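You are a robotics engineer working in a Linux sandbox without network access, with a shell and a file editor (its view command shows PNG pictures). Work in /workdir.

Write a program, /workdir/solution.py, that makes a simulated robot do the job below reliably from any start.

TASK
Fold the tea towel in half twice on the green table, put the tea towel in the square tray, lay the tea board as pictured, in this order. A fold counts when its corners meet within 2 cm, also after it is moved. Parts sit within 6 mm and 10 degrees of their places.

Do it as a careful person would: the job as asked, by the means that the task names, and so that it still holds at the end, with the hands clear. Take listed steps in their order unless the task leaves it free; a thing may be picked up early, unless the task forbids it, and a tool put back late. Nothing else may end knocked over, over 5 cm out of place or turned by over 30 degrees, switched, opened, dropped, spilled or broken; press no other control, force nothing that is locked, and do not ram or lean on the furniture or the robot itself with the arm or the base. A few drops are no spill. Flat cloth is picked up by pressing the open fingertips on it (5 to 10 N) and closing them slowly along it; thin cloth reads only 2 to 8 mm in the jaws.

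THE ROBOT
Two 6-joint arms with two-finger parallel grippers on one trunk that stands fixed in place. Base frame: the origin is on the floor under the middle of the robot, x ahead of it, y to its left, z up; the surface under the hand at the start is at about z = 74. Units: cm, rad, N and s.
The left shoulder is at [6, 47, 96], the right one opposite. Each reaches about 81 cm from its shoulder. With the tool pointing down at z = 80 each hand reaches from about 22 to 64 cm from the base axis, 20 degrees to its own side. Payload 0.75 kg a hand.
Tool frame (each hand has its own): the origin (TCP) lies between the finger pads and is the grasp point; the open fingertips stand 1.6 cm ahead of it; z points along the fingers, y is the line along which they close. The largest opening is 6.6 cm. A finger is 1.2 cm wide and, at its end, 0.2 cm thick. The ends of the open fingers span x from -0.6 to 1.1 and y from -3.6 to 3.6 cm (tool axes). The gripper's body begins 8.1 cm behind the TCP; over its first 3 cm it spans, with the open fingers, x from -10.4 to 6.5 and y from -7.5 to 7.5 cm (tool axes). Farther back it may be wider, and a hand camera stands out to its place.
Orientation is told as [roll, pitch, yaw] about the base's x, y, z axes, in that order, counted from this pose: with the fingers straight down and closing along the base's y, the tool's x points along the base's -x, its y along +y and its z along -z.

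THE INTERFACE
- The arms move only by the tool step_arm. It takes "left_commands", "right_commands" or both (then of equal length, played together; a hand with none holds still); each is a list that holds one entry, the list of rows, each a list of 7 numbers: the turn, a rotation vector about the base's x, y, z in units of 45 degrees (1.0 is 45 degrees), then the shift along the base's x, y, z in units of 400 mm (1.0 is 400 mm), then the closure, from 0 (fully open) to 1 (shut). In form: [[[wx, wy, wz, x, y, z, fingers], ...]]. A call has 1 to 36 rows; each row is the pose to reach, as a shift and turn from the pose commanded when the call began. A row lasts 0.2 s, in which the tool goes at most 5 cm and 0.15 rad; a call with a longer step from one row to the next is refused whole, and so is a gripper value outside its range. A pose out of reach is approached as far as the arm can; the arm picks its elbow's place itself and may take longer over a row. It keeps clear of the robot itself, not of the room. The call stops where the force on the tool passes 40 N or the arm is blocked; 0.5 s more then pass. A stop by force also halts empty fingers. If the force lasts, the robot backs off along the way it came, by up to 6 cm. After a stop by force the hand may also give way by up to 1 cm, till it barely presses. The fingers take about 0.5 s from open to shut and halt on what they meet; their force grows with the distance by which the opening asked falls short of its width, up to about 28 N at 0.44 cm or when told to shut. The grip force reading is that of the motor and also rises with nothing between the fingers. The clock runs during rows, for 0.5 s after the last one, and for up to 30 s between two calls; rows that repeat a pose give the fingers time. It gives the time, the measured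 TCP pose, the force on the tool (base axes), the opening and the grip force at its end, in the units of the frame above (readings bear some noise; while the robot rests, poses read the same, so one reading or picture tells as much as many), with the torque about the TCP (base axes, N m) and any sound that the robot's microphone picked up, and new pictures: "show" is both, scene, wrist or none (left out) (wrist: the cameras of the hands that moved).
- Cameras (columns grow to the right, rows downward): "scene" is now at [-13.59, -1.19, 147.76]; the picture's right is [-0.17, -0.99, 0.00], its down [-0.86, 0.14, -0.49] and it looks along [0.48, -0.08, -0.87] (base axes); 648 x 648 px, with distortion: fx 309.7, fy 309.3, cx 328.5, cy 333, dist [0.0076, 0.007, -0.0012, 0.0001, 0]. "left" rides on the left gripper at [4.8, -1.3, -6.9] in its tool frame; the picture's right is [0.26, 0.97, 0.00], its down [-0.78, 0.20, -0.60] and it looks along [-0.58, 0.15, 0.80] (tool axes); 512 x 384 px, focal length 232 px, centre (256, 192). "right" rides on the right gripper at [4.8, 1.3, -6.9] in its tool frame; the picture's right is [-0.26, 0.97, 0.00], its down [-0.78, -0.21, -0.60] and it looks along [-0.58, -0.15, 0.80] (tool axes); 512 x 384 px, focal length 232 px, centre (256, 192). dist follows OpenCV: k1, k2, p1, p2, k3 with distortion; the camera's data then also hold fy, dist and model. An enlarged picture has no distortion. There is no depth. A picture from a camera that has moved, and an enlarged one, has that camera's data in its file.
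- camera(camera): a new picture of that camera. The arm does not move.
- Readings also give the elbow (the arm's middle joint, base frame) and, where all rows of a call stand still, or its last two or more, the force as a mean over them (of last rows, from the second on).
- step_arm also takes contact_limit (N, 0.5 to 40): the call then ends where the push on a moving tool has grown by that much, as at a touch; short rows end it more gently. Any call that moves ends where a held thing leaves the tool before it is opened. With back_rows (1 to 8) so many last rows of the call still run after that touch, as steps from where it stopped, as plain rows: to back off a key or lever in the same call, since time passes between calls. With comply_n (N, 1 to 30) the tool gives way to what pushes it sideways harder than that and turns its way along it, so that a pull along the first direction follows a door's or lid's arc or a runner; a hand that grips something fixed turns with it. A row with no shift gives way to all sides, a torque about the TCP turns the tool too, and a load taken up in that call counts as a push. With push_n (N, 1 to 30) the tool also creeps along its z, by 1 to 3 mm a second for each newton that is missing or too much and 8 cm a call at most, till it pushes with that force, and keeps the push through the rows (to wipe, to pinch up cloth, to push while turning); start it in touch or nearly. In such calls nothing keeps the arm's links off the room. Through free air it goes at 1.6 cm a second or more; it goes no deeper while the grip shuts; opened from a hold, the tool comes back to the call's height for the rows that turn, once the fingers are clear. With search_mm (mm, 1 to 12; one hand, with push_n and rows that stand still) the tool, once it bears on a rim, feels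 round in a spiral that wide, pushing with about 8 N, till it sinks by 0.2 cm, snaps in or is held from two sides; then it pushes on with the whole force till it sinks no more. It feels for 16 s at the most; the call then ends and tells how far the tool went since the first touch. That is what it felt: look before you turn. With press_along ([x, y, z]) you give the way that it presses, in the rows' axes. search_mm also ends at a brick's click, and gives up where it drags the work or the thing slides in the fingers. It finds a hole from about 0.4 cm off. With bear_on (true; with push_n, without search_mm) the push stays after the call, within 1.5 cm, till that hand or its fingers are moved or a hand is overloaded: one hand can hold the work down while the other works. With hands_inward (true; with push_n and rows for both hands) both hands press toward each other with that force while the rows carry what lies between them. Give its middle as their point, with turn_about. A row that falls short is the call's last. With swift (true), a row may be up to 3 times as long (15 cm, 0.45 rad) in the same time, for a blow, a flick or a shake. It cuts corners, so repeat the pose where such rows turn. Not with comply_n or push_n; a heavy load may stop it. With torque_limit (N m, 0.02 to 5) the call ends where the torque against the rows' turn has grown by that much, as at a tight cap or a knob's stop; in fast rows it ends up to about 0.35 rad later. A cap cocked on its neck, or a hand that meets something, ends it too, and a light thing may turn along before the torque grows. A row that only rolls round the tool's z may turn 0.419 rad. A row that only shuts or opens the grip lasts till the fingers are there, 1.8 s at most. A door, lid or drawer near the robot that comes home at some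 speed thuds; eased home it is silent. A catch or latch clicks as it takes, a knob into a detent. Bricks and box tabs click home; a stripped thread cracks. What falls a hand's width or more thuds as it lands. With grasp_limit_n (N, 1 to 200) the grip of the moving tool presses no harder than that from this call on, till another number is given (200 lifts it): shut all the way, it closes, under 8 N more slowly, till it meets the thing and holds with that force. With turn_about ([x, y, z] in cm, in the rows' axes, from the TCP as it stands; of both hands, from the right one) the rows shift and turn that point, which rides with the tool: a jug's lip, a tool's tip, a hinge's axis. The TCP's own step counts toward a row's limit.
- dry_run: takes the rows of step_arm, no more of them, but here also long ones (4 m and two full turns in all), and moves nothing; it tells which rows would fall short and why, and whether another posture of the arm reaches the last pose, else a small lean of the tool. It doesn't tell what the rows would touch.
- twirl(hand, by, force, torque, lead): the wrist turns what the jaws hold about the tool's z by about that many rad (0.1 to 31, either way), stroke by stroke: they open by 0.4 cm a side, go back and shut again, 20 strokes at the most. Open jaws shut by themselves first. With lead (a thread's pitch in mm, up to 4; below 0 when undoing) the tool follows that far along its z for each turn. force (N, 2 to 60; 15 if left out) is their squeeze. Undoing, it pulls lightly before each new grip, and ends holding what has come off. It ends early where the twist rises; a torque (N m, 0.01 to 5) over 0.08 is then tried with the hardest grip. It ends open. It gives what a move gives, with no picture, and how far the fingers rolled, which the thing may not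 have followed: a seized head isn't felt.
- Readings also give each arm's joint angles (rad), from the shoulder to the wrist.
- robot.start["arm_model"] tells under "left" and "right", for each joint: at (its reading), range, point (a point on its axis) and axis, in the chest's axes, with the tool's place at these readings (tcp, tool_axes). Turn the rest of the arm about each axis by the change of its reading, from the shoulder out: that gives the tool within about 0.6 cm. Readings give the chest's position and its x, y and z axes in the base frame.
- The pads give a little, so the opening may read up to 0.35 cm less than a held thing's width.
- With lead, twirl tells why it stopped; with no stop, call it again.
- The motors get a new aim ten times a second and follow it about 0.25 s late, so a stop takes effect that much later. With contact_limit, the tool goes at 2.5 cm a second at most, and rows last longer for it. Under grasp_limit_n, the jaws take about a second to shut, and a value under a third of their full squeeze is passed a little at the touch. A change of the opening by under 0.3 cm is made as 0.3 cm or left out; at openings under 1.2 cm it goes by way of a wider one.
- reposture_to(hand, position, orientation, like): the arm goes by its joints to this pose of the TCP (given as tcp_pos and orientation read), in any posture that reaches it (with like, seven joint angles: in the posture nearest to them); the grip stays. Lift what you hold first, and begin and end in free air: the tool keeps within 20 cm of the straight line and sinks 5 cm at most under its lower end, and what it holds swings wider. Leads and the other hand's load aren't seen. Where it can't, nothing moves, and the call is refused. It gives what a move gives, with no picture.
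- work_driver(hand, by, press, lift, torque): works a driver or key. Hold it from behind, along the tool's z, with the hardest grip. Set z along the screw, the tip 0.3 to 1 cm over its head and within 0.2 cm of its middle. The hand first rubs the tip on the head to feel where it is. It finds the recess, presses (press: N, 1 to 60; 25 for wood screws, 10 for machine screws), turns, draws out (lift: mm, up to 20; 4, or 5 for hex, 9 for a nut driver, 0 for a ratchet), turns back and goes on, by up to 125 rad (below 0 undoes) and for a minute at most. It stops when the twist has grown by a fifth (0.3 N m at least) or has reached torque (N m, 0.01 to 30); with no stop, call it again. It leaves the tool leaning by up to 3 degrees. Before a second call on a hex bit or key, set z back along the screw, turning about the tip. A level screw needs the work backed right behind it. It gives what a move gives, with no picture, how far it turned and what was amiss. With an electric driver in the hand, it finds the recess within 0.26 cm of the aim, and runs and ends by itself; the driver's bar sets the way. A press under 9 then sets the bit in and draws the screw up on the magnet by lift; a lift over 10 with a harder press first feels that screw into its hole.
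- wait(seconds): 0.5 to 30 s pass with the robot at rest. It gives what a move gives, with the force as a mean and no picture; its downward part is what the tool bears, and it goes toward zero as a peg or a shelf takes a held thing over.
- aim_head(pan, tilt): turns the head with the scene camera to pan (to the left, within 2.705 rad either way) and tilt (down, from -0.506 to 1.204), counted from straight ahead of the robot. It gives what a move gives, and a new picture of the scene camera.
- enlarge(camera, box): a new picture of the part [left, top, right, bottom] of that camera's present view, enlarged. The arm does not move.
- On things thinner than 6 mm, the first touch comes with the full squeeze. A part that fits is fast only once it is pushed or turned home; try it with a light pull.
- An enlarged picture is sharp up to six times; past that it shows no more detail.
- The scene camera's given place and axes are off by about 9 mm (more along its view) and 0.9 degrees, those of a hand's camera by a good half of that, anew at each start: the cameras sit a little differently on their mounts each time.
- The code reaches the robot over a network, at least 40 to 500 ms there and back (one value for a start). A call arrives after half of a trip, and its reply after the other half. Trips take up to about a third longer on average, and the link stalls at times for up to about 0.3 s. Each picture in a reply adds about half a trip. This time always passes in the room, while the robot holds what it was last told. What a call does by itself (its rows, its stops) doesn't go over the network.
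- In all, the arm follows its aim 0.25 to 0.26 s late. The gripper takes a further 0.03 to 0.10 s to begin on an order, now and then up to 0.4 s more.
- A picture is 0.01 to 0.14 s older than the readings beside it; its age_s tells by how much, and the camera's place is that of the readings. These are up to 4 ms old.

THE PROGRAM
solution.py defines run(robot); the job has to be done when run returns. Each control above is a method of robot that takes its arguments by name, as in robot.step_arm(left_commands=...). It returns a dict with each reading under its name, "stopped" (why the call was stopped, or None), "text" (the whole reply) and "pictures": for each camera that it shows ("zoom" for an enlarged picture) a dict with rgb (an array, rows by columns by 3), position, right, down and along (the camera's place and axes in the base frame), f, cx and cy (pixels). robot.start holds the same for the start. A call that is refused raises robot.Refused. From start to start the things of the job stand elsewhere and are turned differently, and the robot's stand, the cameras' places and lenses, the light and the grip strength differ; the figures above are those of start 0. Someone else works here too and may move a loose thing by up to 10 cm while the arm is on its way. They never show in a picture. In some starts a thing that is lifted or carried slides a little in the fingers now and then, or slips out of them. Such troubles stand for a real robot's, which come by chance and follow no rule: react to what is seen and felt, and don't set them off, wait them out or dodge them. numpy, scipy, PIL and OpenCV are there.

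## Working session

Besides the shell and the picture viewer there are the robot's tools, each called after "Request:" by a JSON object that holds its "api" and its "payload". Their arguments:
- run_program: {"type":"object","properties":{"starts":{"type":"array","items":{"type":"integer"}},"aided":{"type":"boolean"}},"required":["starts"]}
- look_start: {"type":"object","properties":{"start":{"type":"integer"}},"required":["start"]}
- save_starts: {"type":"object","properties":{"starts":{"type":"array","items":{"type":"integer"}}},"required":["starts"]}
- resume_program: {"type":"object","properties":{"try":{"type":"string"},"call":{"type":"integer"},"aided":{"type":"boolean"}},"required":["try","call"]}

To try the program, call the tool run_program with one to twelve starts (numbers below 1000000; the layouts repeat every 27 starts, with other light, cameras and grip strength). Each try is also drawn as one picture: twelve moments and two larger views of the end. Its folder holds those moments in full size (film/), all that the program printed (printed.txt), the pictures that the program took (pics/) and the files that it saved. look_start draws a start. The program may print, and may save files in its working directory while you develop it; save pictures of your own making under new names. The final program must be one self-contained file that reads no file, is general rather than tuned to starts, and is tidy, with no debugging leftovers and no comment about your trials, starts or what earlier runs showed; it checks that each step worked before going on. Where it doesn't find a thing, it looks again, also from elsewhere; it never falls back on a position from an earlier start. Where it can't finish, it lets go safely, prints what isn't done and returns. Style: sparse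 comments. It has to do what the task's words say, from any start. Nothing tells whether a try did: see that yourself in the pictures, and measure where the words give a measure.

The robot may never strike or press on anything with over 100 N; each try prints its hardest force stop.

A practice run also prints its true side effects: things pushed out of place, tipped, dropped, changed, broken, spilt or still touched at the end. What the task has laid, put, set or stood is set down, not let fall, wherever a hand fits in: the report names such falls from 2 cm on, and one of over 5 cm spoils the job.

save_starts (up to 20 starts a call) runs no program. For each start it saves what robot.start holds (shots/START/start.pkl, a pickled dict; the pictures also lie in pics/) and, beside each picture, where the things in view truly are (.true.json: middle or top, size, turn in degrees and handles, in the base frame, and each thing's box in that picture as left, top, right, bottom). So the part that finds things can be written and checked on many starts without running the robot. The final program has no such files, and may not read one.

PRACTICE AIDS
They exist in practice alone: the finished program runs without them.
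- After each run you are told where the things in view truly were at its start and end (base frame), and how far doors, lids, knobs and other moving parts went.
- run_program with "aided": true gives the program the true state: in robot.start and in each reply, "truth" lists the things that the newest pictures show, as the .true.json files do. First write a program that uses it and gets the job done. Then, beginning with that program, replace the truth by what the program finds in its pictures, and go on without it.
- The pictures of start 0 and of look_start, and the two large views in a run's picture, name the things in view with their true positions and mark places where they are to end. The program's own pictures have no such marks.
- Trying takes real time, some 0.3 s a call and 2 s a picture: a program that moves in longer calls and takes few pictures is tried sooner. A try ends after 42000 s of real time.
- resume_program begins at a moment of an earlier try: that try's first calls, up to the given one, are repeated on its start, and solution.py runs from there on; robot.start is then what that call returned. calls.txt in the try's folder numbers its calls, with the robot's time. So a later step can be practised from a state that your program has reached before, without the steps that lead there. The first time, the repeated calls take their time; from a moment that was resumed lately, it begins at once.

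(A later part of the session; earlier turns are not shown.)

Request:
{"api": "run_program", "payload": {"starts": [132,133,134,135,136,137,138,139,140,141,142,143], "aided": true}}

```text
start 132: the program ran to its end; ended at 581 s after 316 calls; force stops 0; side effects: none; picture: runs/093_start132/film.png
truly, at the start (base frame, cm): tea towel middle [51.6, -21.9, 75.8], its own corners [[45.7, -14.6, 74.1], [46.5, -24.3, 74.1], [60.8, -30.5, 74.1], [60.4, -11.5, 74.1]], 34% lying open; green table top [58.8, 5.0, 74.0], turned 90.0 degrees; basket top [58.0, 12.2, 74.5], turned 2.0 degrees; bamboo tea board middle [44.6, -42.0, 75.1], turned 89.0 degrees; cup stand middle [41.2, -0.6, 74.6], turned -108.0 degrees; celadon cup middle [38.1, 19.0, 76.0], turned -106.0 degrees; cup stand middle [35.6, -14.3, 74.6], turned 176.0 degrees; celadon cup middle [31.3, 6.6, 76.0], turned 116.0 degrees; cup stand middle [40.1, -25.6, 74.6], turned 77.0 degrees; celadon cup middle [53.0, -5.4, 76.0], turned 32.0 degrees; small clay pot middle [73.8, -55.8, 76.8], turned -139.0 degrees; steel infuser middle [66.1, -29.2, 75.8], turned -83.0 degrees; clay lid middle [67.0, -42.5, 75.5], turned -86.0 degrees; thumb nut middle [35.8, 28.0, 74.5], turned -90.0 degrees; thumb nut middle [30.8, 28.0, 74.5], turned -90.0 degrees; square tray middle [58.0, 12.2, 75.5], turned 2.0 degrees
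truly, at the end (base frame, cm): tea towel middle [52.1, -11.6, 74.8], its own corners [[46.9, 2.8, 74.1], [43.7, -16.0, 74.1], [57.0, -27.7, 76.4], [51.2, -6.8, 74.3]], 44% lying open; green table top [58.8, 5.0, 74.0], turned 90.0 degrees; basket top [58.0, 12.2, 74.5], turned 2.0 degrees; bamboo tea board middle [44.6, -42.0, 75.1], turned 89.0 degrees; cup stand middle [41.2, 17.0, 74.6], turned -99.0 degrees; celadon cup middle [29.7, 22.0, 76.0], turned -117.0 degrees; cup stand middle [32.4, -57.4, 74.6], turned 106.0 degrees; celadon cup middle [30.3, 14.2, 76.0], turned 126.0 degrees; cup stand middle [40.5, -57.3, 74.6], turned 27.0 degrees; celadon cup middle [52.9, -57.4, 76.0], turned -6.0 degrees; small clay pot middle [73.8, -55.8, 76.8], turned -139.0 degrees; steel infuser middle [61.0, -56.5, 75.8], turned -74.0 degrees; clay lid middle [67.0, -42.5, 75.5], turned -86.0 degrees; contact plate middle [32.8, 50.5, 75.5], turned -90.0 degrees; cell clamp middle [32.8, 44.0, 74.4], turned -90.0 degrees; contact plate middle [32.8, 54.5, 75.5], turned -90.0 degrees
flat after 4 t 370.8
fold1 stage 1 0.9 T-A [-0.8 -0.3] U-B [-0.5  0.2]
fold2 stage 0 0.9 T-A [-0.5 -0.7] U-B [-0.5  0.1]
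enough

start 133: the program ran to its end; ended at 563 s after 298 calls; force stops 0; side effects: none; picture: runs/093_start133/film.png
truly, at the start (base frame, cm): tea towel middle [51.6, -11.9, 75.8], its own corners [[45.7, -4.6, 74.1], [46.5, -14.3, 74.1], [60.8, -20.5, 74.1], [60.4, -1.5, 74.1]], 34% lying open; green table top [58.8, 15.0, 74.0], turned 90.0 degrees; basket top [55.1, 22.9, 74.5], turned -100.0 degrees; bamboo tea board middle [43.8, -43.5, 75.1], turned -90.0 degrees; cup stand middle [37.0, 30.6, 74.6], turned 62.0 degrees; celadon cup middle [35.3, 0.7, 76.0], turned 125.0 degrees; cup stand middle [33.8, 17.7, 74.6], turned -34.0 degrees; celadon cup middle [48.4, 3.4, 76.0], turned -77.0 degrees; cup stand middle [33.5, -27.0, 74.6], turned -35.0 degrees; celadon cup middle [33.3, -8.9, 76.0], turned 32.0 degrees; small clay pot middle [76.4, -42.8, 76.8], turned 163.0 degrees; steel infuser middle [58.4, -27.4, 75.8], turned -33.0 degrees; clay lid middle [49.5, -23.7, 75.5], turned 1.0 degrees; square tray middle [55.1, 22.9, 75.5], turned -100.0 degrees; thumb nut middle [35.8, 38.0, 74.5], turned -90.0 degrees; thumb nut middle [30.8, 38.0, 74.5], turned -90.0 degrees
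truly, at the end (base frame, cm): tea towel middle [55.8, 22.7, 74.9], its own corners [[63.7, 26.3, 75.8], [63.7, 27.3, 74.6], [64.5, 27.3, 74.7], [64.4, 26.2, 75.3]], 27% lying open; green table top [58.8, 15.0, 74.0], turned 90.0 degrees; basket top [55.1, 22.9, 74.5], turned -100.0 degrees; bamboo tea board middle [43.8, -43.5, 75.1], turned -90.0 degrees; cup stand middle [37.0, 30.6, 74.6], turned 62.0 degrees; celadon cup middle [29.1, 24.4, 76.0], turned 144.0 degrees; cup stand middle [33.8, 17.7, 74.6], turned -34.0 degrees; celadon cup middle [29.1, 32.0, 76.0], turned -117.0 degrees; cup stand middle [33.5, -27.0, 74.6], turned -35.0 degrees; celadon cup middle [63.9, -36.9, 76.0], turned -57.0 degrees; small clay pot middle [76.4, -42.8, 76.8], turned 163.0 degrees; steel infuser middle [58.4, -27.4, 75.8], turned -33.0 degrees; clay lid middle [63.4, -44.3, 75.5], turned -30.0 degrees; thumb nut middle [30.8, 43.0, 74.5], turned -90.0 degrees; cell clamp middle [32.8, 49.2, 74.4], turned -90.0 degrees; thumb nut middle [35.8, 43.0, 74.5], turned -90.0 degrees
flat after 4 t 309.7
fold1 stage 1 1.2 T-A [-0.3  1.2] U-B [-0.2  0.4]
jaws [0.84]
jaws [0.32]
fold2 stage 2 1.7 A(-0.5,-0.7,z0.9) T(0.1,-0.4,z0.6) U(0.1,0.7,z0.2) B(0.1,0.4,z0.1) top 2.0
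prepat 1.5 A(-0.2,-0.5,z1.6) T(0.4,-0.4,z1.1) U(0.2,0.7,z0.7) B(-0.3,0.1,z0.6) top 2.7
tray stage 3 1.7 A(-0.3,-0.5,z1.8) T(0.4,-0.5,z1.3) U(0.3,0.6,z0.7) B(-0.5,0.4,z0.6) top 2.6

start 134: the program ran to its end; ended at 562 s after 281 calls; force stops 0; side effects: none; picture: runs/093_start134/film.png
truly, at the start (base frame, cm): tea towel middle [49.2, -2.9, 75.7], its own corners [[44.9, 3.2, 74.1], [43.9, -5.6, 74.2], [56.1, -10.7, 74.1], [59.6, 7.0, 74.1]], 31% lying open; green table top [58.8, 25.0, 74.0], turned 90.0 degrees; basket top [61.3, 34.8, 74.5], turned -92.0 degrees; bamboo tea board middle [43.8, -33.5, 75.1], turned -90.0 degrees; cup stand middle [39.6, 12.8, 74.6], turned -63.0 degrees; celadon cup middle [40.4, 41.6, 76.0], turned -93.0 degrees; cup stand middle [34.1, 3.3, 74.6], turned -9.0 degrees; celadon cup middle [54.8, 13.7, 76.0], turned -123.0 degrees; cup stand middle [36.5, 33.2, 74.6], turned 61.0 degrees; celadon cup middle [37.1, -12.4, 76.0], turned -121.0 degrees; small clay pot middle [69.9, -34.2, 76.8], turned -149.0 degrees; steel infuser middle [65.1, -14.6, 75.8], turned -107.0 degrees; clay lid middle [66.4, -7.1, 75.5], turned -86.0 degrees; thumb nut middle [30.8, 48.0, 74.5], turned -90.0 degrees; thumb nut middle [35.8, 48.0, 74.5], turned -90.0 degrees; square tray middle [61.3, 34.8, 75.5], turned -92.0 degrees
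truly, at the end (base frame, cm): tea towel middle [62.0, 34.6, 74.9], its own corners [[63.6, 44.0, 75.1], [64.2, 43.7, 74.6], [64.0, 44.0, 74.8], [63.8, 44.1, 74.9]], 27% lying open; green table top [58.8, 25.0, 74.0], turned 90.0 degrees; basket top [61.3, 34.8, 74.5], turned -92.0 degrees; bamboo tea board middle [43.8, -33.5, 75.1], turned -90.0 degrees; cup stand middle [44.3, 24.3, 74.6], turned -43.0 degrees; celadon cup middle [40.4, 41.6, 76.0], turned -93.0 degrees; cup stand middle [36.0, 23.9, 74.6], turned 11.0 degrees; celadon cup middle [45.7, 34.8, 76.0], turned -113.0 degrees; cup stand middle [36.5, 33.2, 74.6], turned 61.0 degrees; celadon cup middle [29.0, 28.3, 76.0], turned -157.0 degrees; small clay pot middle [69.9, -34.2, 76.8], turned -149.0 degrees; steel infuser middle [65.1, -14.6, 75.8], turned -107.0 degrees; clay lid middle [66.4, -7.1, 75.5], turned -86.0 degrees; thumb nut middle [30.8, 48.0, 74.5], turned -90.0 degrees; thumb nut middle [35.8, 48.0, 74.5], turned -90.0 degrees; thumb nut middle [30.8, 53.0, 74.5], turned -90.0 degrees
flat after 3 t 291.0
fold1 stage 1 0.5 T-A [-0.2  0.4] U-B [-0.2  0.2]
jaws [0.37]
jaws [0.39]
fold2 stage 2 0.8 A(-0.2,-0.2,z0.7) T(-0.2,-0.0,z0.4) U(0.0,0.2,z0.2) B(0.2,0.1,z0.1) top 1.7
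prepat 0.8 A(-0.2,0.2,z1.1) T(0.1,0.2,z0.9) U(0.1,0.0,z0.8) B(0.1,-0.4,z0.6) top 3.2
tray stage 3 0.8 A(-0.2,0.2,z1.1) T(0.0,0.2,z0.9) U(0.1,-0.0,z0.8) B(0.0,-0.4,z0.6) top 2.2

start 135: the program ran to its end; ended at 463 s after 302 calls; force stops 0; side effects: none; picture: runs/093_start135/film.png
truly, at the start (base frame, cm): tea towel middle [51.6, -11.9, 75.8], its own corners [[45.7, -4.6, 74.1], [46.5, -14.3, 74.1], [60.8, -20.5, 74.1], [60.4, -1.5, 74.1]], 34% lying open; green table top [58.8, 15.0, 74.0], turned 90.0 degrees; basket top [58.9, 24.0, 74.5], turned -91.0 degrees; bamboo tea board middle [44.6, -37.8, 75.1], turned -85.0 degrees; cup stand middle [30.4, 26.9, 74.6], turned 100.0 degrees; celadon cup middle [38.9, 29.9, 76.0], turned -96.0 degrees; cup stand middle [38.1, 2.0, 74.6], turned 83.0 degrees; celadon cup middle [40.8, 17.5, 76.0], turned 118.0 degrees; cup stand middle [30.4, 16.2, 74.6], turned 74.0 degrees; celadon cup middle [39.6, -19.7, 76.0], turned 100.0 degrees; small clay pot middle [76.0, -44.0, 76.8], turned -60.0 degrees; steel infuser middle [50.8, -0.4, 75.8], turned 100.0 degrees; clay lid middle [65.2, -36.2, 75.5], turned -104.0 degrees; thumb nut middle [35.8, 38.0, 74.5], turned -90.0 degrees; thumb nut middle [30.8, 38.0, 74.5], turned -90.0 degrees; square tray middle [58.9, 24.0, 75.5], turned -91.0 degrees
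truly, at the end (base frame, cm): tea towel middle [59.5, 24.2, 75.0], its own corners [[63.7, 32.4, 75.6], [63.3, 32.1, 74.6], [64.4, 32.1, 74.6], [63.9, 32.6, 75.2]], 26% lying open; green table top [58.8, 15.0, 74.0], turned 90.0 degrees; basket top [58.9, 24.0, 74.5], turned -91.0 degrees; bamboo tea board middle [44.6, -37.8, 75.1], turned -85.0 degrees; cup stand middle [30.4, 26.9, 74.6], turned 100.0 degrees; celadon cup middle [38.9, 29.9, 76.0], turned -96.0 degrees; cup stand middle [43.5, 23.6, 74.6], turned 103.0 degrees; celadon cup middle [33.2, 33.6, 76.0], turned 88.0 degrees; cup stand middle [30.4, 16.2, 74.6], turned 74.0 degrees; celadon cup middle [29.4, -24.1, 76.0], turned 100.0 degrees; small clay pot middle [76.0, -44.0, 76.8], turned -60.0 degrees; steel infuser middle [62.2, -51.0, 75.8], turned 50.0 degrees; clay lid middle [65.2, -36.2, 75.5], turned -104.0 degrees; thumb nut middle [30.8, 43.0, 74.5], turned -90.0 degrees; cell clamp middle [32.8, 49.2, 74.4], turned -90.0 degrees; thumb nut middle [35.8, 43.0, 74.5], turned -90.0 degrees
flat after 4 t 243.4
fold1 stage 1 0.9 T-A [-0.6  0.7] U-B [-0.3  0.2]
jaws [0.4]
fold2 stage 2 1.2 A(-0.5,-0.1,z0.9) T(-0.1,0.2,z0.7) U(0.2,0.0,z0.2) B(0.4,-0.1,z0.1) top 2.0
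prepat 1.9 A(-0.1,-0.0,z2.5) T(-0.0,0.3,z1.5) U(0.1,-0.3,z0.7) B(-0.1,-0.0,z0.6) top 3.2
tray stage 3 1.3 A(-0.1,0.2,z1.6) T(0.2,0.2,z1.2) U(0.4,-0.5,z0.6) B(-0.6,0.1,z0.6) top 2.6

start 136: the program ran to its end; ended at 530 s after 315 calls; force stops 0; side effects: none; picture: runs/093_start136/film.png
truly, at the start (base frame, cm): tea towel middle [51.6, -11.9, 75.8], its own corners [[45.7, -4.6, 74.1], [46.5, -14.3, 74.1], [60.8, -20.5, 74.1], [60.4, -1.5, 74.1]], 34% lying open; green table top [58.8, 15.0, 74.0], turned 90.0 degrees; basket top [55.4, 16.0, 74.5], turned 91.0 degrees; bamboo tea board middle [43.8, -43.5, 75.1], turned -89.0 degrees; cup stand middle [31.6, 31.9, 74.6], turned -108.0 degrees; celadon cup middle [54.0, 34.1, 76.0], turned 166.0 degrees; cup stand middle [34.5, 16.5, 74.6], turned -161.0 degrees; celadon cup middle [30.3, -11.2, 76.0], turned 68.0 degrees; cup stand middle [35.4, -24.0, 74.6], turned -119.0 degrees; celadon cup middle [39.1, 0.4, 76.0], turned 145.0 degrees; small clay pot middle [71.3, -43.5, 76.8], turned 16.0 degrees; steel infuser middle [46.1, -27.1, 75.8], turned 53.0 degrees; clay lid middle [66.7, -15.8, 75.5], turned -70.0 degrees; square tray middle [55.4, 16.0, 75.5], turned 91.0 degrees; thumb nut middle [35.8, 38.0, 74.5], turned -90.0 degrees; thumb nut middle [30.8, 38.0, 74.5], turned -90.0 degrees
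truly, at the end (base frame, cm): tea towel middle [55.8, 16.5, 74.9], its own corners [[62.6, 22.7, 75.3], [63.1, 22.5, 74.6], [63.2, 22.6, 74.7], [63.0, 22.7, 75.1]], 26% lying open; green table top [58.8, 15.0, 74.0], turned 90.0 degrees; basket top [55.2, 16.5, 74.5], turned 90.0 degrees; bamboo tea board middle [43.8, -43.5, 75.1], turned -89.0 degrees; cup stand middle [31.6, 31.9, 74.6], turned -108.0 degrees; celadon cup middle [54.0, 34.1, 76.0], turned 166.0 degrees; cup stand middle [34.5, 16.5, 74.6], turned -161.0 degrees; celadon cup middle [28.9, 24.5, 76.0], turned 148.0 degrees; cup stand middle [63.9, -39.3, 74.6], turned -169.0 degrees; celadon cup middle [39.0, 28.4, 76.0], turned 165.0 degrees; small clay pot middle [71.3, -43.5, 76.8], turned 16.0 degrees; steel infuser middle [63.5, -50.4, 75.8], turned 35.0 degrees; clay lid middle [66.7, -15.8, 75.5], turned -70.0 degrees; thumb nut middle [30.8, 43.0, 74.5], turned -90.0 degrees; cell clamp middle [32.8, 49.2, 74.4], turned -90.0 degrees; thumb nut middle [35.8, 43.0, 74.5], turned -90.0 degrees
flat after 4 t 267.3
fold1 stage 1 0.4 T-A [0.1 0.3] U-B [-0.1  0.1]
fold2 stage 1 0.4 T-A [0.  0.3] U-B [-0.1  0. ]
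jaws [0.9]
fold2 stage 2 0.9 A(-0.2,-0.1,z0.9) T(-0.0,-0.1,z0.8) U(0.2,0.2,z0.2) B(0.1,0.1,z0.1) top 1.6
tray stage 2 1.2 A(-0.6,-0.0,z0.9) T(0.1,-0.2,z0.8) U(0.3,0.2,z0.2) B(0.1,0.1,z0.1) top 1.5
prepat 1.5 A(0.0,-0.1,z2.1) T(-0.1,0.1,z1.1) U(0.2,0.0,z0.7) B(-0.2,-0.1,z0.6) top 3.3
tray stage 3 0.9 A(-0.4,0.1,z1.3) T(0.0,0.1,z1.1) U(0.2,-0.0,z0.7) B(0.1,-0.1,z0.6) top 2.5

start 137: the program ran to its end; ended at 617 s after 351 calls; force stops 0; side effects: none; picture: runs/093_start137/film.png
truly, at the start (base frame, cm): tea towel middle [52.6, -2.4, 76.0], its own corners [[41.3, 5.8, 74.8], [54.7, -3.3, 74.1], [62.6, -10.3, 74.2], [54.3, 6.4, 74.1]], 33% lying open; green table top [58.8, 25.0, 74.0], turned 90.0 degrees; basket top [55.7, 33.0, 74.5], turned -81.0 degrees; bamboo tea board middle [45.1, -33.5, 75.1], turned -91.0 degrees; cup stand middle [30.5, 36.7, 74.6], turned -94.0 degrees; celadon cup middle [47.8, 10.4, 76.0], turned -24.0 degrees; cup stand middle [36.9, -8.2, 74.6], turned -47.0 degrees; celadon cup middle [65.6, 14.3, 76.0], turned 52.0 degrees; cup stand middle [36.0, 23.2, 74.6], turned -150.0 degrees; celadon cup middle [33.5, 14.0, 76.0], turned 173.0 degrees; small clay pot middle [68.7, -35.1, 76.8], turned -85.0 degrees; steel infuser middle [52.9, -14.3, 75.8], turned 27.0 degrees; clay lid middle [64.7, -16.0, 75.5], turned -56.0 degrees; square tray middle [55.7, 33.0, 75.5], turned -81.0 degrees; thumb nut middle [35.8, 48.0, 74.5], turned -90.0 degrees; thumb nut middle [30.8, 48.0, 74.5], turned -90.0 degrees
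truly, at the end (base frame, cm): tea towel middle [43.4, -1.6, 74.2], its own corners [[29.2, -16.1, 74.1], [29.6, 12.3, 74.7], [57.5, 13.2, 74.1], [57.0, -15.3, 74.1]], 97% lying open; green table top [58.8, 25.0, 74.0], turned 90.0 degrees; basket top [55.7, 33.0, 74.5], turned -81.0 degrees; bamboo tea board middle [45.1, -33.5, 75.1], turned -91.0 degrees; cup stand middle [30.5, 36.7, 74.6], turned -94.0 degrees; celadon cup middle [39.0, 38.4, 76.0], turned 6.0 degrees; cup stand middle [39.9, 30.5, 74.6], turned 33.0 degrees; celadon cup middle [65.6, 14.3, 76.0], turned 52.0 degrees; cup stand middle [36.0, 23.2, 74.6], turned -150.0 degrees; celadon cup middle [28.9, 28.7, 76.0], turned -177.0 degrees; small clay pot middle [68.7, -35.1, 76.8], turned -85.0 degrees; steel infuser middle [63.9, -40.7, 75.8], turned 8.0 degrees; clay lid middle [64.7, -16.0, 75.5], turned -56.0 degrees; thumb nut middle [30.8, 48.0, 74.5], turned -90.0 degrees; thumb nut middle [35.8, 48.0, 74.5], turned -90.0 degrees; thumb nut middle [30.8, 53.0, 74.5], turned -90.0 degrees
flat after 6 t 281.6
fold1 stage 0 3.9 T-A [0.8 3.8] U-B [1.3 0.3]
flat after 6 t 585.3
enough

start 138: the program ran to its end; ended at 752 s after 378 calls; force stops 0; side effects: none; picture: runs/093_start138/film.png
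truly, at the start (base frame, cm): tea towel middle [49.8, 0.8, 75.6], its own corners [[45.0, 6.6, 74.3], [45.0, -2.9, 74.1], [57.5, -6.3, 74.1], [60.0, 10.5, 74.1]], 34% lying open; green table top [58.8, 25.0, 74.0], turned 90.0 degrees; basket top [67.7, 32.2, 74.5], turned -72.0 degrees; bamboo tea board middle [43.8, -33.5, 75.1], turned -90.0 degrees; cup stand middle [40.7, 36.2, 74.6], turned -63.0 degrees; celadon cup middle [40.3, 26.6, 76.0], turned -166.0 degrees; cup stand middle [36.9, 13.0, 74.6], turned 34.0 degrees; celadon cup middle [53.2, 11.0, 76.0], turned 4.0 degrees; cup stand middle [38.0, -13.0, 74.6], turned 94.0 degrees; celadon cup middle [30.2, 22.6, 76.0], turned -152.0 degrees; small clay pot middle [72.4, -39.3, 76.8], turned 57.0 degrees; steel infuser middle [47.2, -12.2, 75.8], turned 70.0 degrees; clay lid middle [65.3, -21.0, 75.5], turned -42.0 degrees
truly, at the end (base frame, cm): tea towel middle [67.9, 33.2, 74.9], its own corners [[62.2, 40.4, 75.8], [62.2, 39.5, 74.6], [62.2, 40.9, 74.6], [62.4, 40.9, 74.9]], 26% lying open; green table top [58.8, 25.0, 74.0], turned 90.0 degrees; basket top [67.7, 32.2, 74.5], turned -72.0 degrees; bamboo tea board middle [43.8, -33.5, 75.1], turned -90.0 degrees; cup stand middle [40.7, 36.2, 74.6], turned -63.0 degrees; celadon cup middle [33.2, 33.8, 76.0], turned -164.0 degrees; cup stand middle [38.0, 24.7, 74.6], turned 53.0 degrees; celadon cup middle [51.5, 32.0, 76.0], turned 45.0 degrees; cup stand middle [46.6, 24.2, 74.6], turned 83.0 degrees; celadon cup middle [30.2, 22.6, 76.0], turned -152.0 degrees; small clay pot middle [72.4, -39.3, 76.8], turned 57.0 degrees; steel infuser middle [63.3, -40.6, 75.8], turned 40.0 degrees; clay lid middle [65.3, -21.0, 75.5], turned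 -42.0 degrees; thumb nut middle [30.8, 48.0, 74.5], turned -90.0 degrees; thumb nut middle [35.8, 48.0, 74.5], turned -90.0 degrees; thumb nut middle [30.8, 53.0, 74.5], turned -90.0 degrees
flat after 9 t 497.7
fold1 stage 1 0.9 T-A [-0.4  0.8] U-B [-0.2  0.4]
fold2 stage 2 1.0 A(-0.3,-0.2,z1.0) T(0.1,0.1,z0.5) U(0.1,0.2,z0.3) B(0.0,-0.0,z0.1) top 1.9
prepat 1.7 A(0.1,-0.1,z2.3) T(0.5,-0.0,z1.4) U(0.3,0.2,z0.6) B(-0.8,-0.0,z1.1) top 2.4
enough

start 139: the program ran to its end; ended at 582 s after 333 calls; force stops 0; side effects: none; picture: runs/093_start139/film.png
truly, at the start (base frame, cm): tea towel middle [46.6, 3.1, 75.8], its own corners [[40.7, 10.4, 74.1], [41.5, 0.7, 74.1], [55.8, -5.5, 74.1], [55.4, 13.5, 74.1]], 34% lying open; green table top [53.8, 30.0, 74.0], turned 90.0 degrees; basket top [41.5, 38.1, 74.5], turned -85.0 degrees; bamboo tea board middle [40.7, -20.4, 75.1], turned 92.0 degrees; cup stand middle [22.6, 33.6, 74.6], turned 172.0 degrees; celadon cup middle [60.9, 22.3, 76.0], turned 113.0 degrees; cup stand middle [31.6, 6.0, 74.6], turned 159.0 degrees; celadon cup middle [52.8, 20.5, 76.0], turned -7.0 degrees; cup stand middle [29.8, 16.6, 74.6], turned -100.0 degrees; celadon cup middle [39.4, 17.8, 76.0], turned 163.0 degrees; small clay pot middle [72.2, -31.2, 76.8], turned 138.0 degrees; steel infuser middle [44.8, -39.0, 75.8], turned -159.0 degrees; clay lid middle [60.8, -14.1, 75.5], turned -99.0 degrees; square tray middle [41.5, 38.1, 75.5], turned -85.0 degrees; tea set leaflet middle [76.6, -1.6, 87.3], turned -88.0 degrees
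truly, at the end (base frame, cm): tea towel middle [43.2, 38.3, 74.9], its own corners [[49.9, 44.8, 75.1], [49.7, 44.1, 74.6], [50.8, 44.3, 74.6], [50.3, 44.6, 75.0]], 27% lying open; green table top [53.8, 30.0, 74.0], turned 90.0 degrees; basket top [41.5, 38.1, 74.5], turned -85.0 degrees; bamboo tea board middle [40.7, -20.5, 75.1], turned 92.0 degrees; cup stand middle [22.6, 33.6, 74.6], turned 172.0 degrees; celadon cup middle [65.3, 35.2, 76.0], turned 93.0 degrees; cup stand middle [57.2, 46.9, 74.6], turned -141.0 degrees; celadon cup middle [64.6, 43.8, 76.0], turned 45.0 degrees; cup stand middle [58.2, 38.8, 74.6], turned -83.0 degrees; celadon cup middle [59.1, 30.8, 76.0], turned -176.0 degrees; small clay pot middle [72.2, -31.2, 76.8], turned 138.0 degrees; steel infuser middle [44.8, -39.0, 75.8], turned -159.0 degrees; clay lid middle [60.8, -14.1, 75.5], turned -99.0 degrees; thumb nut middle [30.8, 53.0, 74.5], turned -90.0 degrees; thumb nut middle [25.8, 53.0, 74.5], turned -90.0 degrees; thumb nut middle [30.8, 58.0, 74.5], turned -90.0 degrees
flat after 4 t 310.2
fold1 stage 1 0.4 T-A [-0.2  0.3] U-B [ 0.2 -0.1]
fold2 stage 1 0.4 T-A [-0.2  0.3] U-B [ 0.  -0.1]
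fold2 stage 2 0.8 A(-0.1,0.1,z0.8) T(-0.1,0.1,z0.6) U(0.4,-0.0,z0.2) B(-0.0,-0.0,z0.1) top 1.8
tray stage 2 0.9 A(-0.2,0.0,z0.8) T(-0.1,0.0,z0.6) U(0.4,-0.1,z0.2) B(0.0,-0.1,z0.1) top 1.6
prepat 1.1 A(-0.3,0.4,z1.2) T(0.0,0.2,z0.9) U(0.5,-0.1,z0.6) B(-0.3,-0.5,z0.6) top 2.6
tray stage 3 1.1 A(-0.3,0.4,z1.1) T(0.1,0.1,z1.0) U(0.6,-0.2,z0.6) B(-0.5,-0.3,z0.6) top 2.5

start 140: the program ran to its end; ended at 551 s after 350 calls; force stops 0; side effects: none; picture: runs/093_start140/film.png
truly, at the start (base frame, cm): tea towel middle [51.6, -11.8, 75.8], its own corners [[45.7, -4.6, 74.1], [46.5, -14.3, 74.1], [60.8, -20.5, 74.1], [60.4, -1.5, 74.1]], 34% lying open; green table top [58.8, 15.0, 74.0], turned 90.0 degrees; basket top [59.4, 11.7, 74.5], turned -6.0 degrees; bamboo tea board middle [42.8, -43.1, 75.1], turned -92.0 degrees; cup stand middle [35.9, 31.9, 74.6], turned 167.0 degrees; celadon cup middle [51.8, 33.3, 76.0], turned 112.0 degrees; cup stand middle [39.7, 22.2, 74.6], turned -88.0 degrees; celadon cup middle [39.3, -3.4, 76.0], turned 90.0 degrees; cup stand middle [37.5, -14.5, 74.6], turned 176.0 degrees; celadon cup middle [40.8, 11.4, 76.0], turned -113.0 degrees; small clay pot middle [72.7, -46.0, 76.8], turned 111.0 degrees; steel infuser middle [65.5, -32.0, 75.8], turned -68.0 degrees; clay lid middle [46.0, -21.0, 75.5], turned 93.0 degrees; square tray middle [59.4, 11.7, 75.5], turned -6.0 degrees; thumb nut middle [35.8, 38.0, 74.5], turned -90.0 degrees; thumb nut middle [30.8, 38.0, 74.5], turned -90.0 degrees
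truly, at the end (base frame, cm): tea towel middle [60.0, 12.7, 75.0], its own corners [[66.2, 19.1, 75.1], [66.3, 19.8, 74.6], [67.0, 19.7, 74.6], [66.5, 19.5, 75.0]], 26% lying open; green table top [58.8, 15.0, 74.0], turned 90.0 degrees; basket top [59.4, 12.6, 74.5], turned -8.0 degrees; bamboo tea board middle [42.8, -43.1, 75.1], turned -92.0 degrees; cup stand middle [35.9, 31.9, 74.6], turned 167.0 degrees; celadon cup middle [51.8, 33.3, 76.0], turned 112.0 degrees; cup stand middle [39.7, 22.2, 74.6], turned -88.0 degrees; celadon cup middle [28.8, 17.8, 76.0], turned 101.0 degrees; cup stand middle [62.5, -47.8, 74.6], turned 127.0 degrees; celadon cup middle [31.6, 25.3, 76.0], turned -132.0 degrees; small clay pot middle [72.7, -46.0, 76.8], turned 111.0 degrees; steel infuser middle [65.5, -32.0, 75.8], turned -68.0 degrees; clay lid middle [62.2, -40.5, 75.5], turned 63.0 degrees; thumb nut middle [30.8, 43.0, 74.5], turned -90.0 degrees; thumb nut middle [35.8, 43.0, 74.5], turned -90.0 degrees; cell clamp middle [32.8, 49.2, 74.4], turned -90.0 degrees
flat after 6 t 306.1
fold1 stage 1 1.6 T-A [1.  1.3] U-B [0.4 0.4]
fold2 stage 1 1.6 T-A [0.8 1.4] U-B [0.3 0.5]
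fold2 stage 2 1.5 A(-0.1,-0.8,z0.7) T(-0.4,0.1,z0.9) U(0.5,0.5,z0.2) B(0.1,0.0,z0.1) top 3.0
tray stage 2 1.3 A(-0.1,-0.6,z0.7) T(-0.3,0.0,z0.8) U(0.5,0.5,z0.2) B(0.1,0.0,z0.1) top 2.3
prepat 1.1 A(-0.1,-0.4,z1.3) T(-0.0,-0.0,z1.0) U(0.4,0.3,z0.6) B(-0.3,0.2,z0.6) top 2.9
tray stage 3 1.1 A(-0.3,-0.4,z1.1) T(-0.0,-0.0,z1.0) U(0.5,0.1,z0.6) B(-0.2,0.3,z0.6) top 2.9

start 141: the program ran to its end; ended at 769 s after 475 calls; force stops 0; side effects: none; picture: runs/093_start141/film.png
truly, at the start (base frame, cm): tea towel middle [45.3, -12.8, 75.8], its own corners [[35.8, -4.5, 76.0], [41.4, -15.8, 74.1], [54.9, -19.4, 74.1], [53.1, -1.9, 74.1]], 37% lying open; green table top [53.8, 15.0, 74.0], turned 90.0 degrees; basket top [56.4, 24.0, 74.5], turned -82.0 degrees; bamboo tea board middle [40.0, -44.3, 75.1], turned -90.0 degrees; cup stand middle [26.3, 18.6, 74.6], turned -102.0 degrees; celadon cup middle [35.5, 18.6, 76.0], turned -64.0 degrees; cup stand middle [45.0, -0.9, 74.6], turned 178.0 degrees; celadon cup middle [58.9, 5.4, 76.0], turned 145.0 degrees; cup stand middle [27.3, 4.9, 74.6], turned -51.0 degrees; celadon cup middle [22.9, 32.1, 76.0], turned -158.0 degrees; small clay pot middle [74.2, -46.7, 76.8], turned 153.0 degrees; steel infuser middle [44.5, -23.5, 75.8], turned 133.0 degrees; clay lid middle [30.4, -27.3, 75.5], turned 62.0 degrees; square tray middle [56.4, 24.0, 75.5], turned -82.0 degrees; thumb nut middle [30.8, 38.0, 74.5], turned -90.0 degrees; thumb nut middle [25.8, 38.0, 74.5], turned -90.0 degrees
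truly, at the end (base frame, cm): tea towel middle [57.2, 26.3, 74.9], its own corners [[57.0, 35.7, 75.3], [57.7, 35.6, 74.6], [57.9, 35.9, 74.8], [57.5, 36.0, 74.8]], 27% lying open; green table top [53.8, 15.0, 74.0], turned 90.0 degrees; basket top [56.8, 25.7, 74.5], turned -83.0 degrees; bamboo tea board middle [40.0, -44.3, 75.1], turned -90.0 degrees; cup stand middle [26.3, 18.6, 74.6], turned -102.0 degrees; celadon cup middle [35.4, 32.8, 76.0], turned -75.0 degrees; cup stand middle [40.4, 22.4, 74.6], turned -172.0 degrees; celadon cup middle [52.4, 45.6, 76.0], turned -135.0 degrees; cup stand middle [30.6, 25.5, 74.6], turned -32.0 degrees; celadon cup middle [22.9, 32.1, 76.0], turned -158.0 degrees; small clay pot middle [74.2, -46.7, 76.8], turned 153.0 degrees; steel infuser middle [54.4, -29.2, 75.8], turned 153.0 degrees; clay lid middle [30.4, -27.3, 75.5], turned 62.0 degrees; thumb nut middle [30.8, 43.0, 74.5], turned -90.0 degrees; thumb nut middle [25.8, 43.0, 74.5], turned -90.0 degrees; cell clamp middle [27.8, 49.2, 74.4], turned -90.0 degrees
flat after 16 t 546.2
fold1 stage 1 0.5 T-A [-0.3  0.3] U-B [-0.3  0.2]
jaws [0.38]
jaws [0.46]
fold2 stage 2 1.1 A(-0.4,-0.3,z1.0) T(0.0,0.1,z0.5) U(0.2,0.1,z0.2) B(0.1,0.2,z0.1) top 1.8
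prepat 1.2 A(-0.2,0.2,z1.7) T(0.1,0.2,z0.7) U(0.3,-0.1,z0.7) B(-0.2,-0.3,z0.6) top 2.8
enough

start 142: the program ran to its end; ended at 531 s after 307 calls; force stops 0; side effects: none; picture: runs/093_start142/film.png
truly, at the start (base frame, cm): tea towel middle [46.6, -6.9, 75.8], its own corners [[40.7, 0.4, 74.1], [41.5, -9.3, 74.1], [55.8, -15.5, 74.1], [55.4, 3.5, 74.1]], 34% lying open; green table top [53.8, 20.0, 74.0], turned 90.0 degrees; basket top [52.6, 26.5, 74.5], turned -90.0 degrees; bamboo tea board middle [37.1, -31.2, 75.1], turned -3.0 degrees; cup stand middle [27.8, 21.8, 74.6], turned 163.0 degrees; celadon cup middle [32.2, 34.8, 76.0], turned -74.0 degrees; cup stand middle [33.3, -6.7, 74.6], turned -144.0 degrees; celadon cup middle [54.4, 7.3, 76.0], turned 84.0 degrees; cup stand middle [25.6, 3.5, 74.6], turned 75.0 degrees; celadon cup middle [36.4, 8.6, 76.0], turned 90.0 degrees; small clay pot middle [74.1, -36.4, 76.8], turned -171.0 degrees; steel infuser middle [59.9, -40.0, 75.8], turned -9.0 degrees; clay lid middle [63.9, -26.7, 75.5], turned 17.0 degrees
truly, at the end (base frame, cm): tea towel middle [53.6, 27.0, 75.0], its own corners [[59.1, 34.7, 75.0], [58.4, 34.6, 74.6], [58.8, 35.1, 74.8], [59.1, 34.5, 74.9]], 25% lying open; green table top [53.8, 20.0, 74.0], turned 90.0 degrees; basket top [52.5, 26.9, 74.5], turned -90.0 degrees; bamboo tea board middle [37.1, -31.2, 75.1], turned -3.0 degrees; cup stand middle [27.8, 21.8, 74.6], turned 163.0 degrees; celadon cup middle [32.2, 34.8, 76.0], turned -74.0 degrees; cup stand middle [53.2, -23.4, 74.6], turned -174.0 degrees; celadon cup middle [38.2, 38.5, 76.0], turned 165.0 degrees; cup stand middle [36.2, 23.7, 74.6], turned 165.0 degrees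; celadon cup middle [27.5, 29.2, 76.0], turned 35.0 degrees; small clay pot middle [74.1, -36.4, 76.8], turned -171.0 degrees; steel infuser middle [59.9, -40.0, 75.8], turned -9.0 degrees; clay lid middle [63.9, -26.7, 75.5], turned 17.0 degrees; thumb nut middle [30.8, 43.0, 74.5], turned -90.0 degrees; thumb nut middle [30.8, 48.0, 74.5], turned -90.0 degrees; thumb nut middle [25.8, 43.0, 74.5], turned -90.0 degrees
flat after 4 t 294.9
fold1 stage 1 0.6 T-A [0.3 0.5] U-B [-0.1  0.3]
fold2 stage 2 1.5 A(0.4,-0.4,z0.7) T(0.1,-0.7,z0.4) U(-0.2,0.8,z0.2) B(-0.2,0.4,z0.1) top 2.8
prepat 0.9 A(0.2,-0.1,z1.4) T(-0.0,-0.2,z0.9) U(-0.1,0.4,z0.7) B(-0.1,-0.1,z0.6) top 2.8
tray stage 3 0.8 A(0.2,-0.1,z1.0) T(0.1,-0.3,z0.9) U(0.1,0.4,z0.8) B(-0.5,0.1,z0.6) top 2.6

start 143: the program ran to its end; ended at 594 s after 390 calls; force stops 0; side effects: none; picture: runs/093_start143/film.png
truly, at the start (base frame, cm): tea towel middle [51.6, -11.9, 75.8], its own corners [[45.7, -4.6, 74.1], [46.5, -14.3, 74.1], [60.8, -20.5, 74.1], [60.4, -1.5, 74.1]], 34% lying open; green table top [58.8, 15.0, 74.0], turned 90.0 degrees; basket top [58.8, 22.0, 74.5], turned -87.0 degrees; bamboo tea board middle [41.2, -34.1, 75.1], turned 87.0 degrees; cup stand middle [33.0, 30.1, 74.6], turned -60.0 degrees; celadon cup middle [35.9, -12.5, 76.0], turned -170.0 degrees; cup stand middle [32.4, 7.4, 74.6], turned 8.0 degrees; celadon cup middle [51.9, 5.1, 76.0], turned 177.0 degrees; cup stand middle [41.4, 11.4, 74.6], turned 140.0 degrees; celadon cup middle [36.9, -3.7, 76.0], turned -172.0 degrees; small clay pot middle [65.7, -46.5, 76.8], turned 85.0 degrees; steel infuser middle [66.0, -24.3, 75.8], turned -85.0 degrees; clay lid middle [65.2, -31.8, 75.5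], turned -98.0 degrees
truly, at the end (base frame, cm): tea towel middle [43.4, -2.0, 75.4], its own corners [[45.3, -10.6, 74.1], [48.7, 2.9, 78.7], [47.1, 5.4, 74.1], [45.7, -4.9, 74.1]], 23% lying open; green table top [58.8, 15.0, 74.0], turned 90.0 degrees; basket top [58.8, 22.0, 74.5], turned -87.0 degrees; bamboo tea board middle [41.2, -34.1, 75.1], turned 87.0 degrees; cup stand middle [33.0, 30.1, 74.6], turned -60.0 degrees; celadon cup middle [35.8, -49.2, 76.0], turned 140.0 degrees; cup stand middle [32.2, 17.6, 74.6], turned 18.0 degrees; celadon cup middle [42.6, 32.2, 76.0], turned -123.0 degrees; cup stand middle [41.3, 22.0, 74.6], turned 149.0 degrees; celadon cup middle [61.2, -38.2, 76.0], turned 117.0 degrees; small clay pot middle [65.7, -46.5, 76.8], turned 85.0 degrees; steel infuser middle [66.0, -24.3, 75.8], turned -85.0 degrees; clay lid middle [65.2, -31.8, 75.5], turned -98.0 degrees; thumb nut middle [30.8, 43.0, 74.5], turned -90.0 degrees; thumb nut middle [35.8, 43.0, 74.5], turned -90.0 degrees; cell clamp middle [32.8, 49.2, 74.4], turned -90.0 degrees
flat after 3 t 248.8
fold1 stage 1 0.9 T-A [-0.1  0.9] U-B [-0.2 -0.2]
jaws [0.5]
fold2 stage 2 1.0 A(-0.4,-0.2,z0.9) T(-0.1,0.2,z0.4) U(0.3,-0.1,z0.2) B(0.0,0.1,z0.1) top 2.9
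tray stage 2 1.0 A(-0.5,-0.1,z0.8) T(-0.1,0.1,z0.4) U(0.4,-0.1,z0.2) B(0.1,0.1,z0.1) top 2.8
jaws [0.94]
tray stage 2 1.0 A(-0.2,0.3,z0.9) T(0.0,0.1,z0.2) U(0.2,-0.3,z0.2) B(-0.0,-0.2,z0.1) top 2.9
prepat 1.6 A(-0.3,0.4,z2.0) T(-0.1,0.3,z1.4) U(0.3,-0.4,z1.0) B(0.0,-0.3,z0.6) top 3.0
tray stage 0 0.9 A(0.0,0.3,z1.1) T(0.2,0.2,z0.7) U(0.3,-0.2,z0.6) B(-0.5,-0.2,z0.6) top 2.6
enough
```

```bash
cd /workdir; ls runs | tail -3; sed -n '/fold_once/,$p' runs/093_start132/log.txt | cut -c1-260 | head -90
```

```text
093_start141
093_start142
093_start143
#224-235 t=426.6 rt=1548 fold_once  -> None
LAYERS [3, 0, 1, 2]
#240 t=427.7 rt=1561 SNAP [[34.7, -0.5, 0.1], [59.5, -14.4, 0.1], [59.0, -14.2, 0.3], [33.9, -0.8, 0.2]] top 75.4
STATE st241 call 241 t 432.2
   area 0.50
   @ stage 1 A(34.7,-0.5,z0.1) T(33.9,-0.8,z0.2) U(59.0,-14.2,z0.3) B(59.5,-14.4,z0.1) [-0.5 14.   0.2 15.1] 1.1 1.5 ev 0.82 corners [[34.6, -0.1], [28.7, -12.5], [53.1, -26.7], [60.3, -14.3]]
>>> fold1 stage 1 0.9 T-A [-0.8 -0.3] U-B [-0.5  0.2]
   turning inf [[34.6, -0.1], [28.9, -12.2], [53.1, -26.7], [60.2, -14.4]] None
   turning 2.9 [[27.0, -2.7], [27.0, -17.0], [55.5, -17.0], [55.5, -2.7]] [('l', 0.73, 0.75, 0.75, np.float64(-1.57), np.float64(-1.61), [0.0, 0.8, 0.0, 0.0]), ('r', 0.73, 0.75, 0.75, np.float64(1.57), np.float64(1.61), [0.0, 0.0, 0.0, 0.0])]
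   slide [('left', array([33.66, -8.89]), np.float64(0.38), array([-4.57, -2.44])), ('right', array([ 54.69, -17.94]), np.float64(0.38), array([-1.28,  9.49]))]
      press [-0.07  0.28  0.18] [-0.33 -0.36  0.38]
#241-248 t=449.6 rt=1640 shift [[ 34.59  -0.14]
 [ 28.93 -12.24]
 [ 53.08 -26.71]
 [ 60.19 -14.43]] [41.25 -9.85] -> True
#241-248 t=449.6 rt=1640 fold_again  1 -> None
#253 t=450.8 rt=1653 SNAP [[27.3, -2.3, 0.1], [55.7, -3.3, 0.1], [55.2, -3.2, 0.3], [26.8, -3.0, 0.2]] top 75.5
STATE st254 call 254 t 455.3
   area 0.49
   @ stage 0 A(27.3,-2.3,z0.1) T(26.8,-3.0,z0.2) U(55.2,-3.2,z0.3) B(55.7,-3.3,z0.1) [-0.4 13.5 -0.  15.1] 1.1 1.7 ev 0.78 corners [[27.2, -2.2], [27.4, -16.1], [55.2, -16.7], [56.5, -2.6]]
>>> fold2 stage 0 0.9 T-A [-0.5 -0.7] U-B [-0.5  0.1]
#259 t=456.6 rt=1670 SNAP [[27.3, -2.3, 0.1], [55.7, -3.3, 0.1], [55.2, -3.2, 0.3], [26.8, -3.0, 0.2]] top 75.5
STATE st260 call 260 t 461.2
   area 0.49
#260-260 t=461.2 rt=1673 fetch  -> False
#260-260 t=461.2 rt=1673 lies_flat  1.00 -> False
#260-260 t=461.2 rt=1673 lies_flat  1.35 -> False
   plan 26.9 (1, np.False_)
#265 t=475.0 pinch True [('left', array([37.3, -6. ]), 358, 36, 'tip-aim', array([ 0.04, -0.03,  0.27]), 0.2), ('right', array([ 52.16, -10.09]), 100, 22, 'tip-aim', array([0.14, 0.24, 0.38]), 0.25)]
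#267-270 t=486.4 rt=1911 stretch  -> 17.12
#271-276 t=509.5 rt=2044 unpinch [3. 0.] -> None
#281 t=510.6 rt=2057 SNAP [[41.9, -15.7, 0.1], [51.6, -23.6, 0.1], [57.0, -23.7, 0.1], [51.4, -8.2, 0.1]] top 78.9
STATE st282 call 282 t 515.4
   area 0.37
#282-282 t=515.4 rt=2060 lies_flat  1.06 -> False
#282-282 t=515.4 rt=2060 lies_flat  1.41 -> False
   plan 19.1 (1, np.False_)
#297 t=544.7 pinch True [('left', array([ 44.95, -10.59]), 321, 42, 'tip-aim', array([-0.12, -0.42,  0.21]), 0.39), ('right', array([ 54.01, -22.13]), 97, 12, 'tip-aim', array([ 0.18, -0.17,  0.49]), 0.22)]
#299-304 t=557.9 rt=2408 stretch  -> 23.43
#305-309 t=574.6 rt=2511 unpinch [3. 0.] -> None
#314 t=575.7 rt=2525 SNAP [[46.9, 2.4, 0.1], [43.7, -16.4, 0.1], [57.0, -28.1, 2.4], [51.2, -7.2, 0.3]] top 77.8
STATE st315 call 315 t 580.1
   area 0.46
#315-315 t=580.1 rt=2528 lies_flat  1.12 -> False
#315-315 t=580.1 rt=2528 lies_flat  1.47 -> False
>>> enough
```

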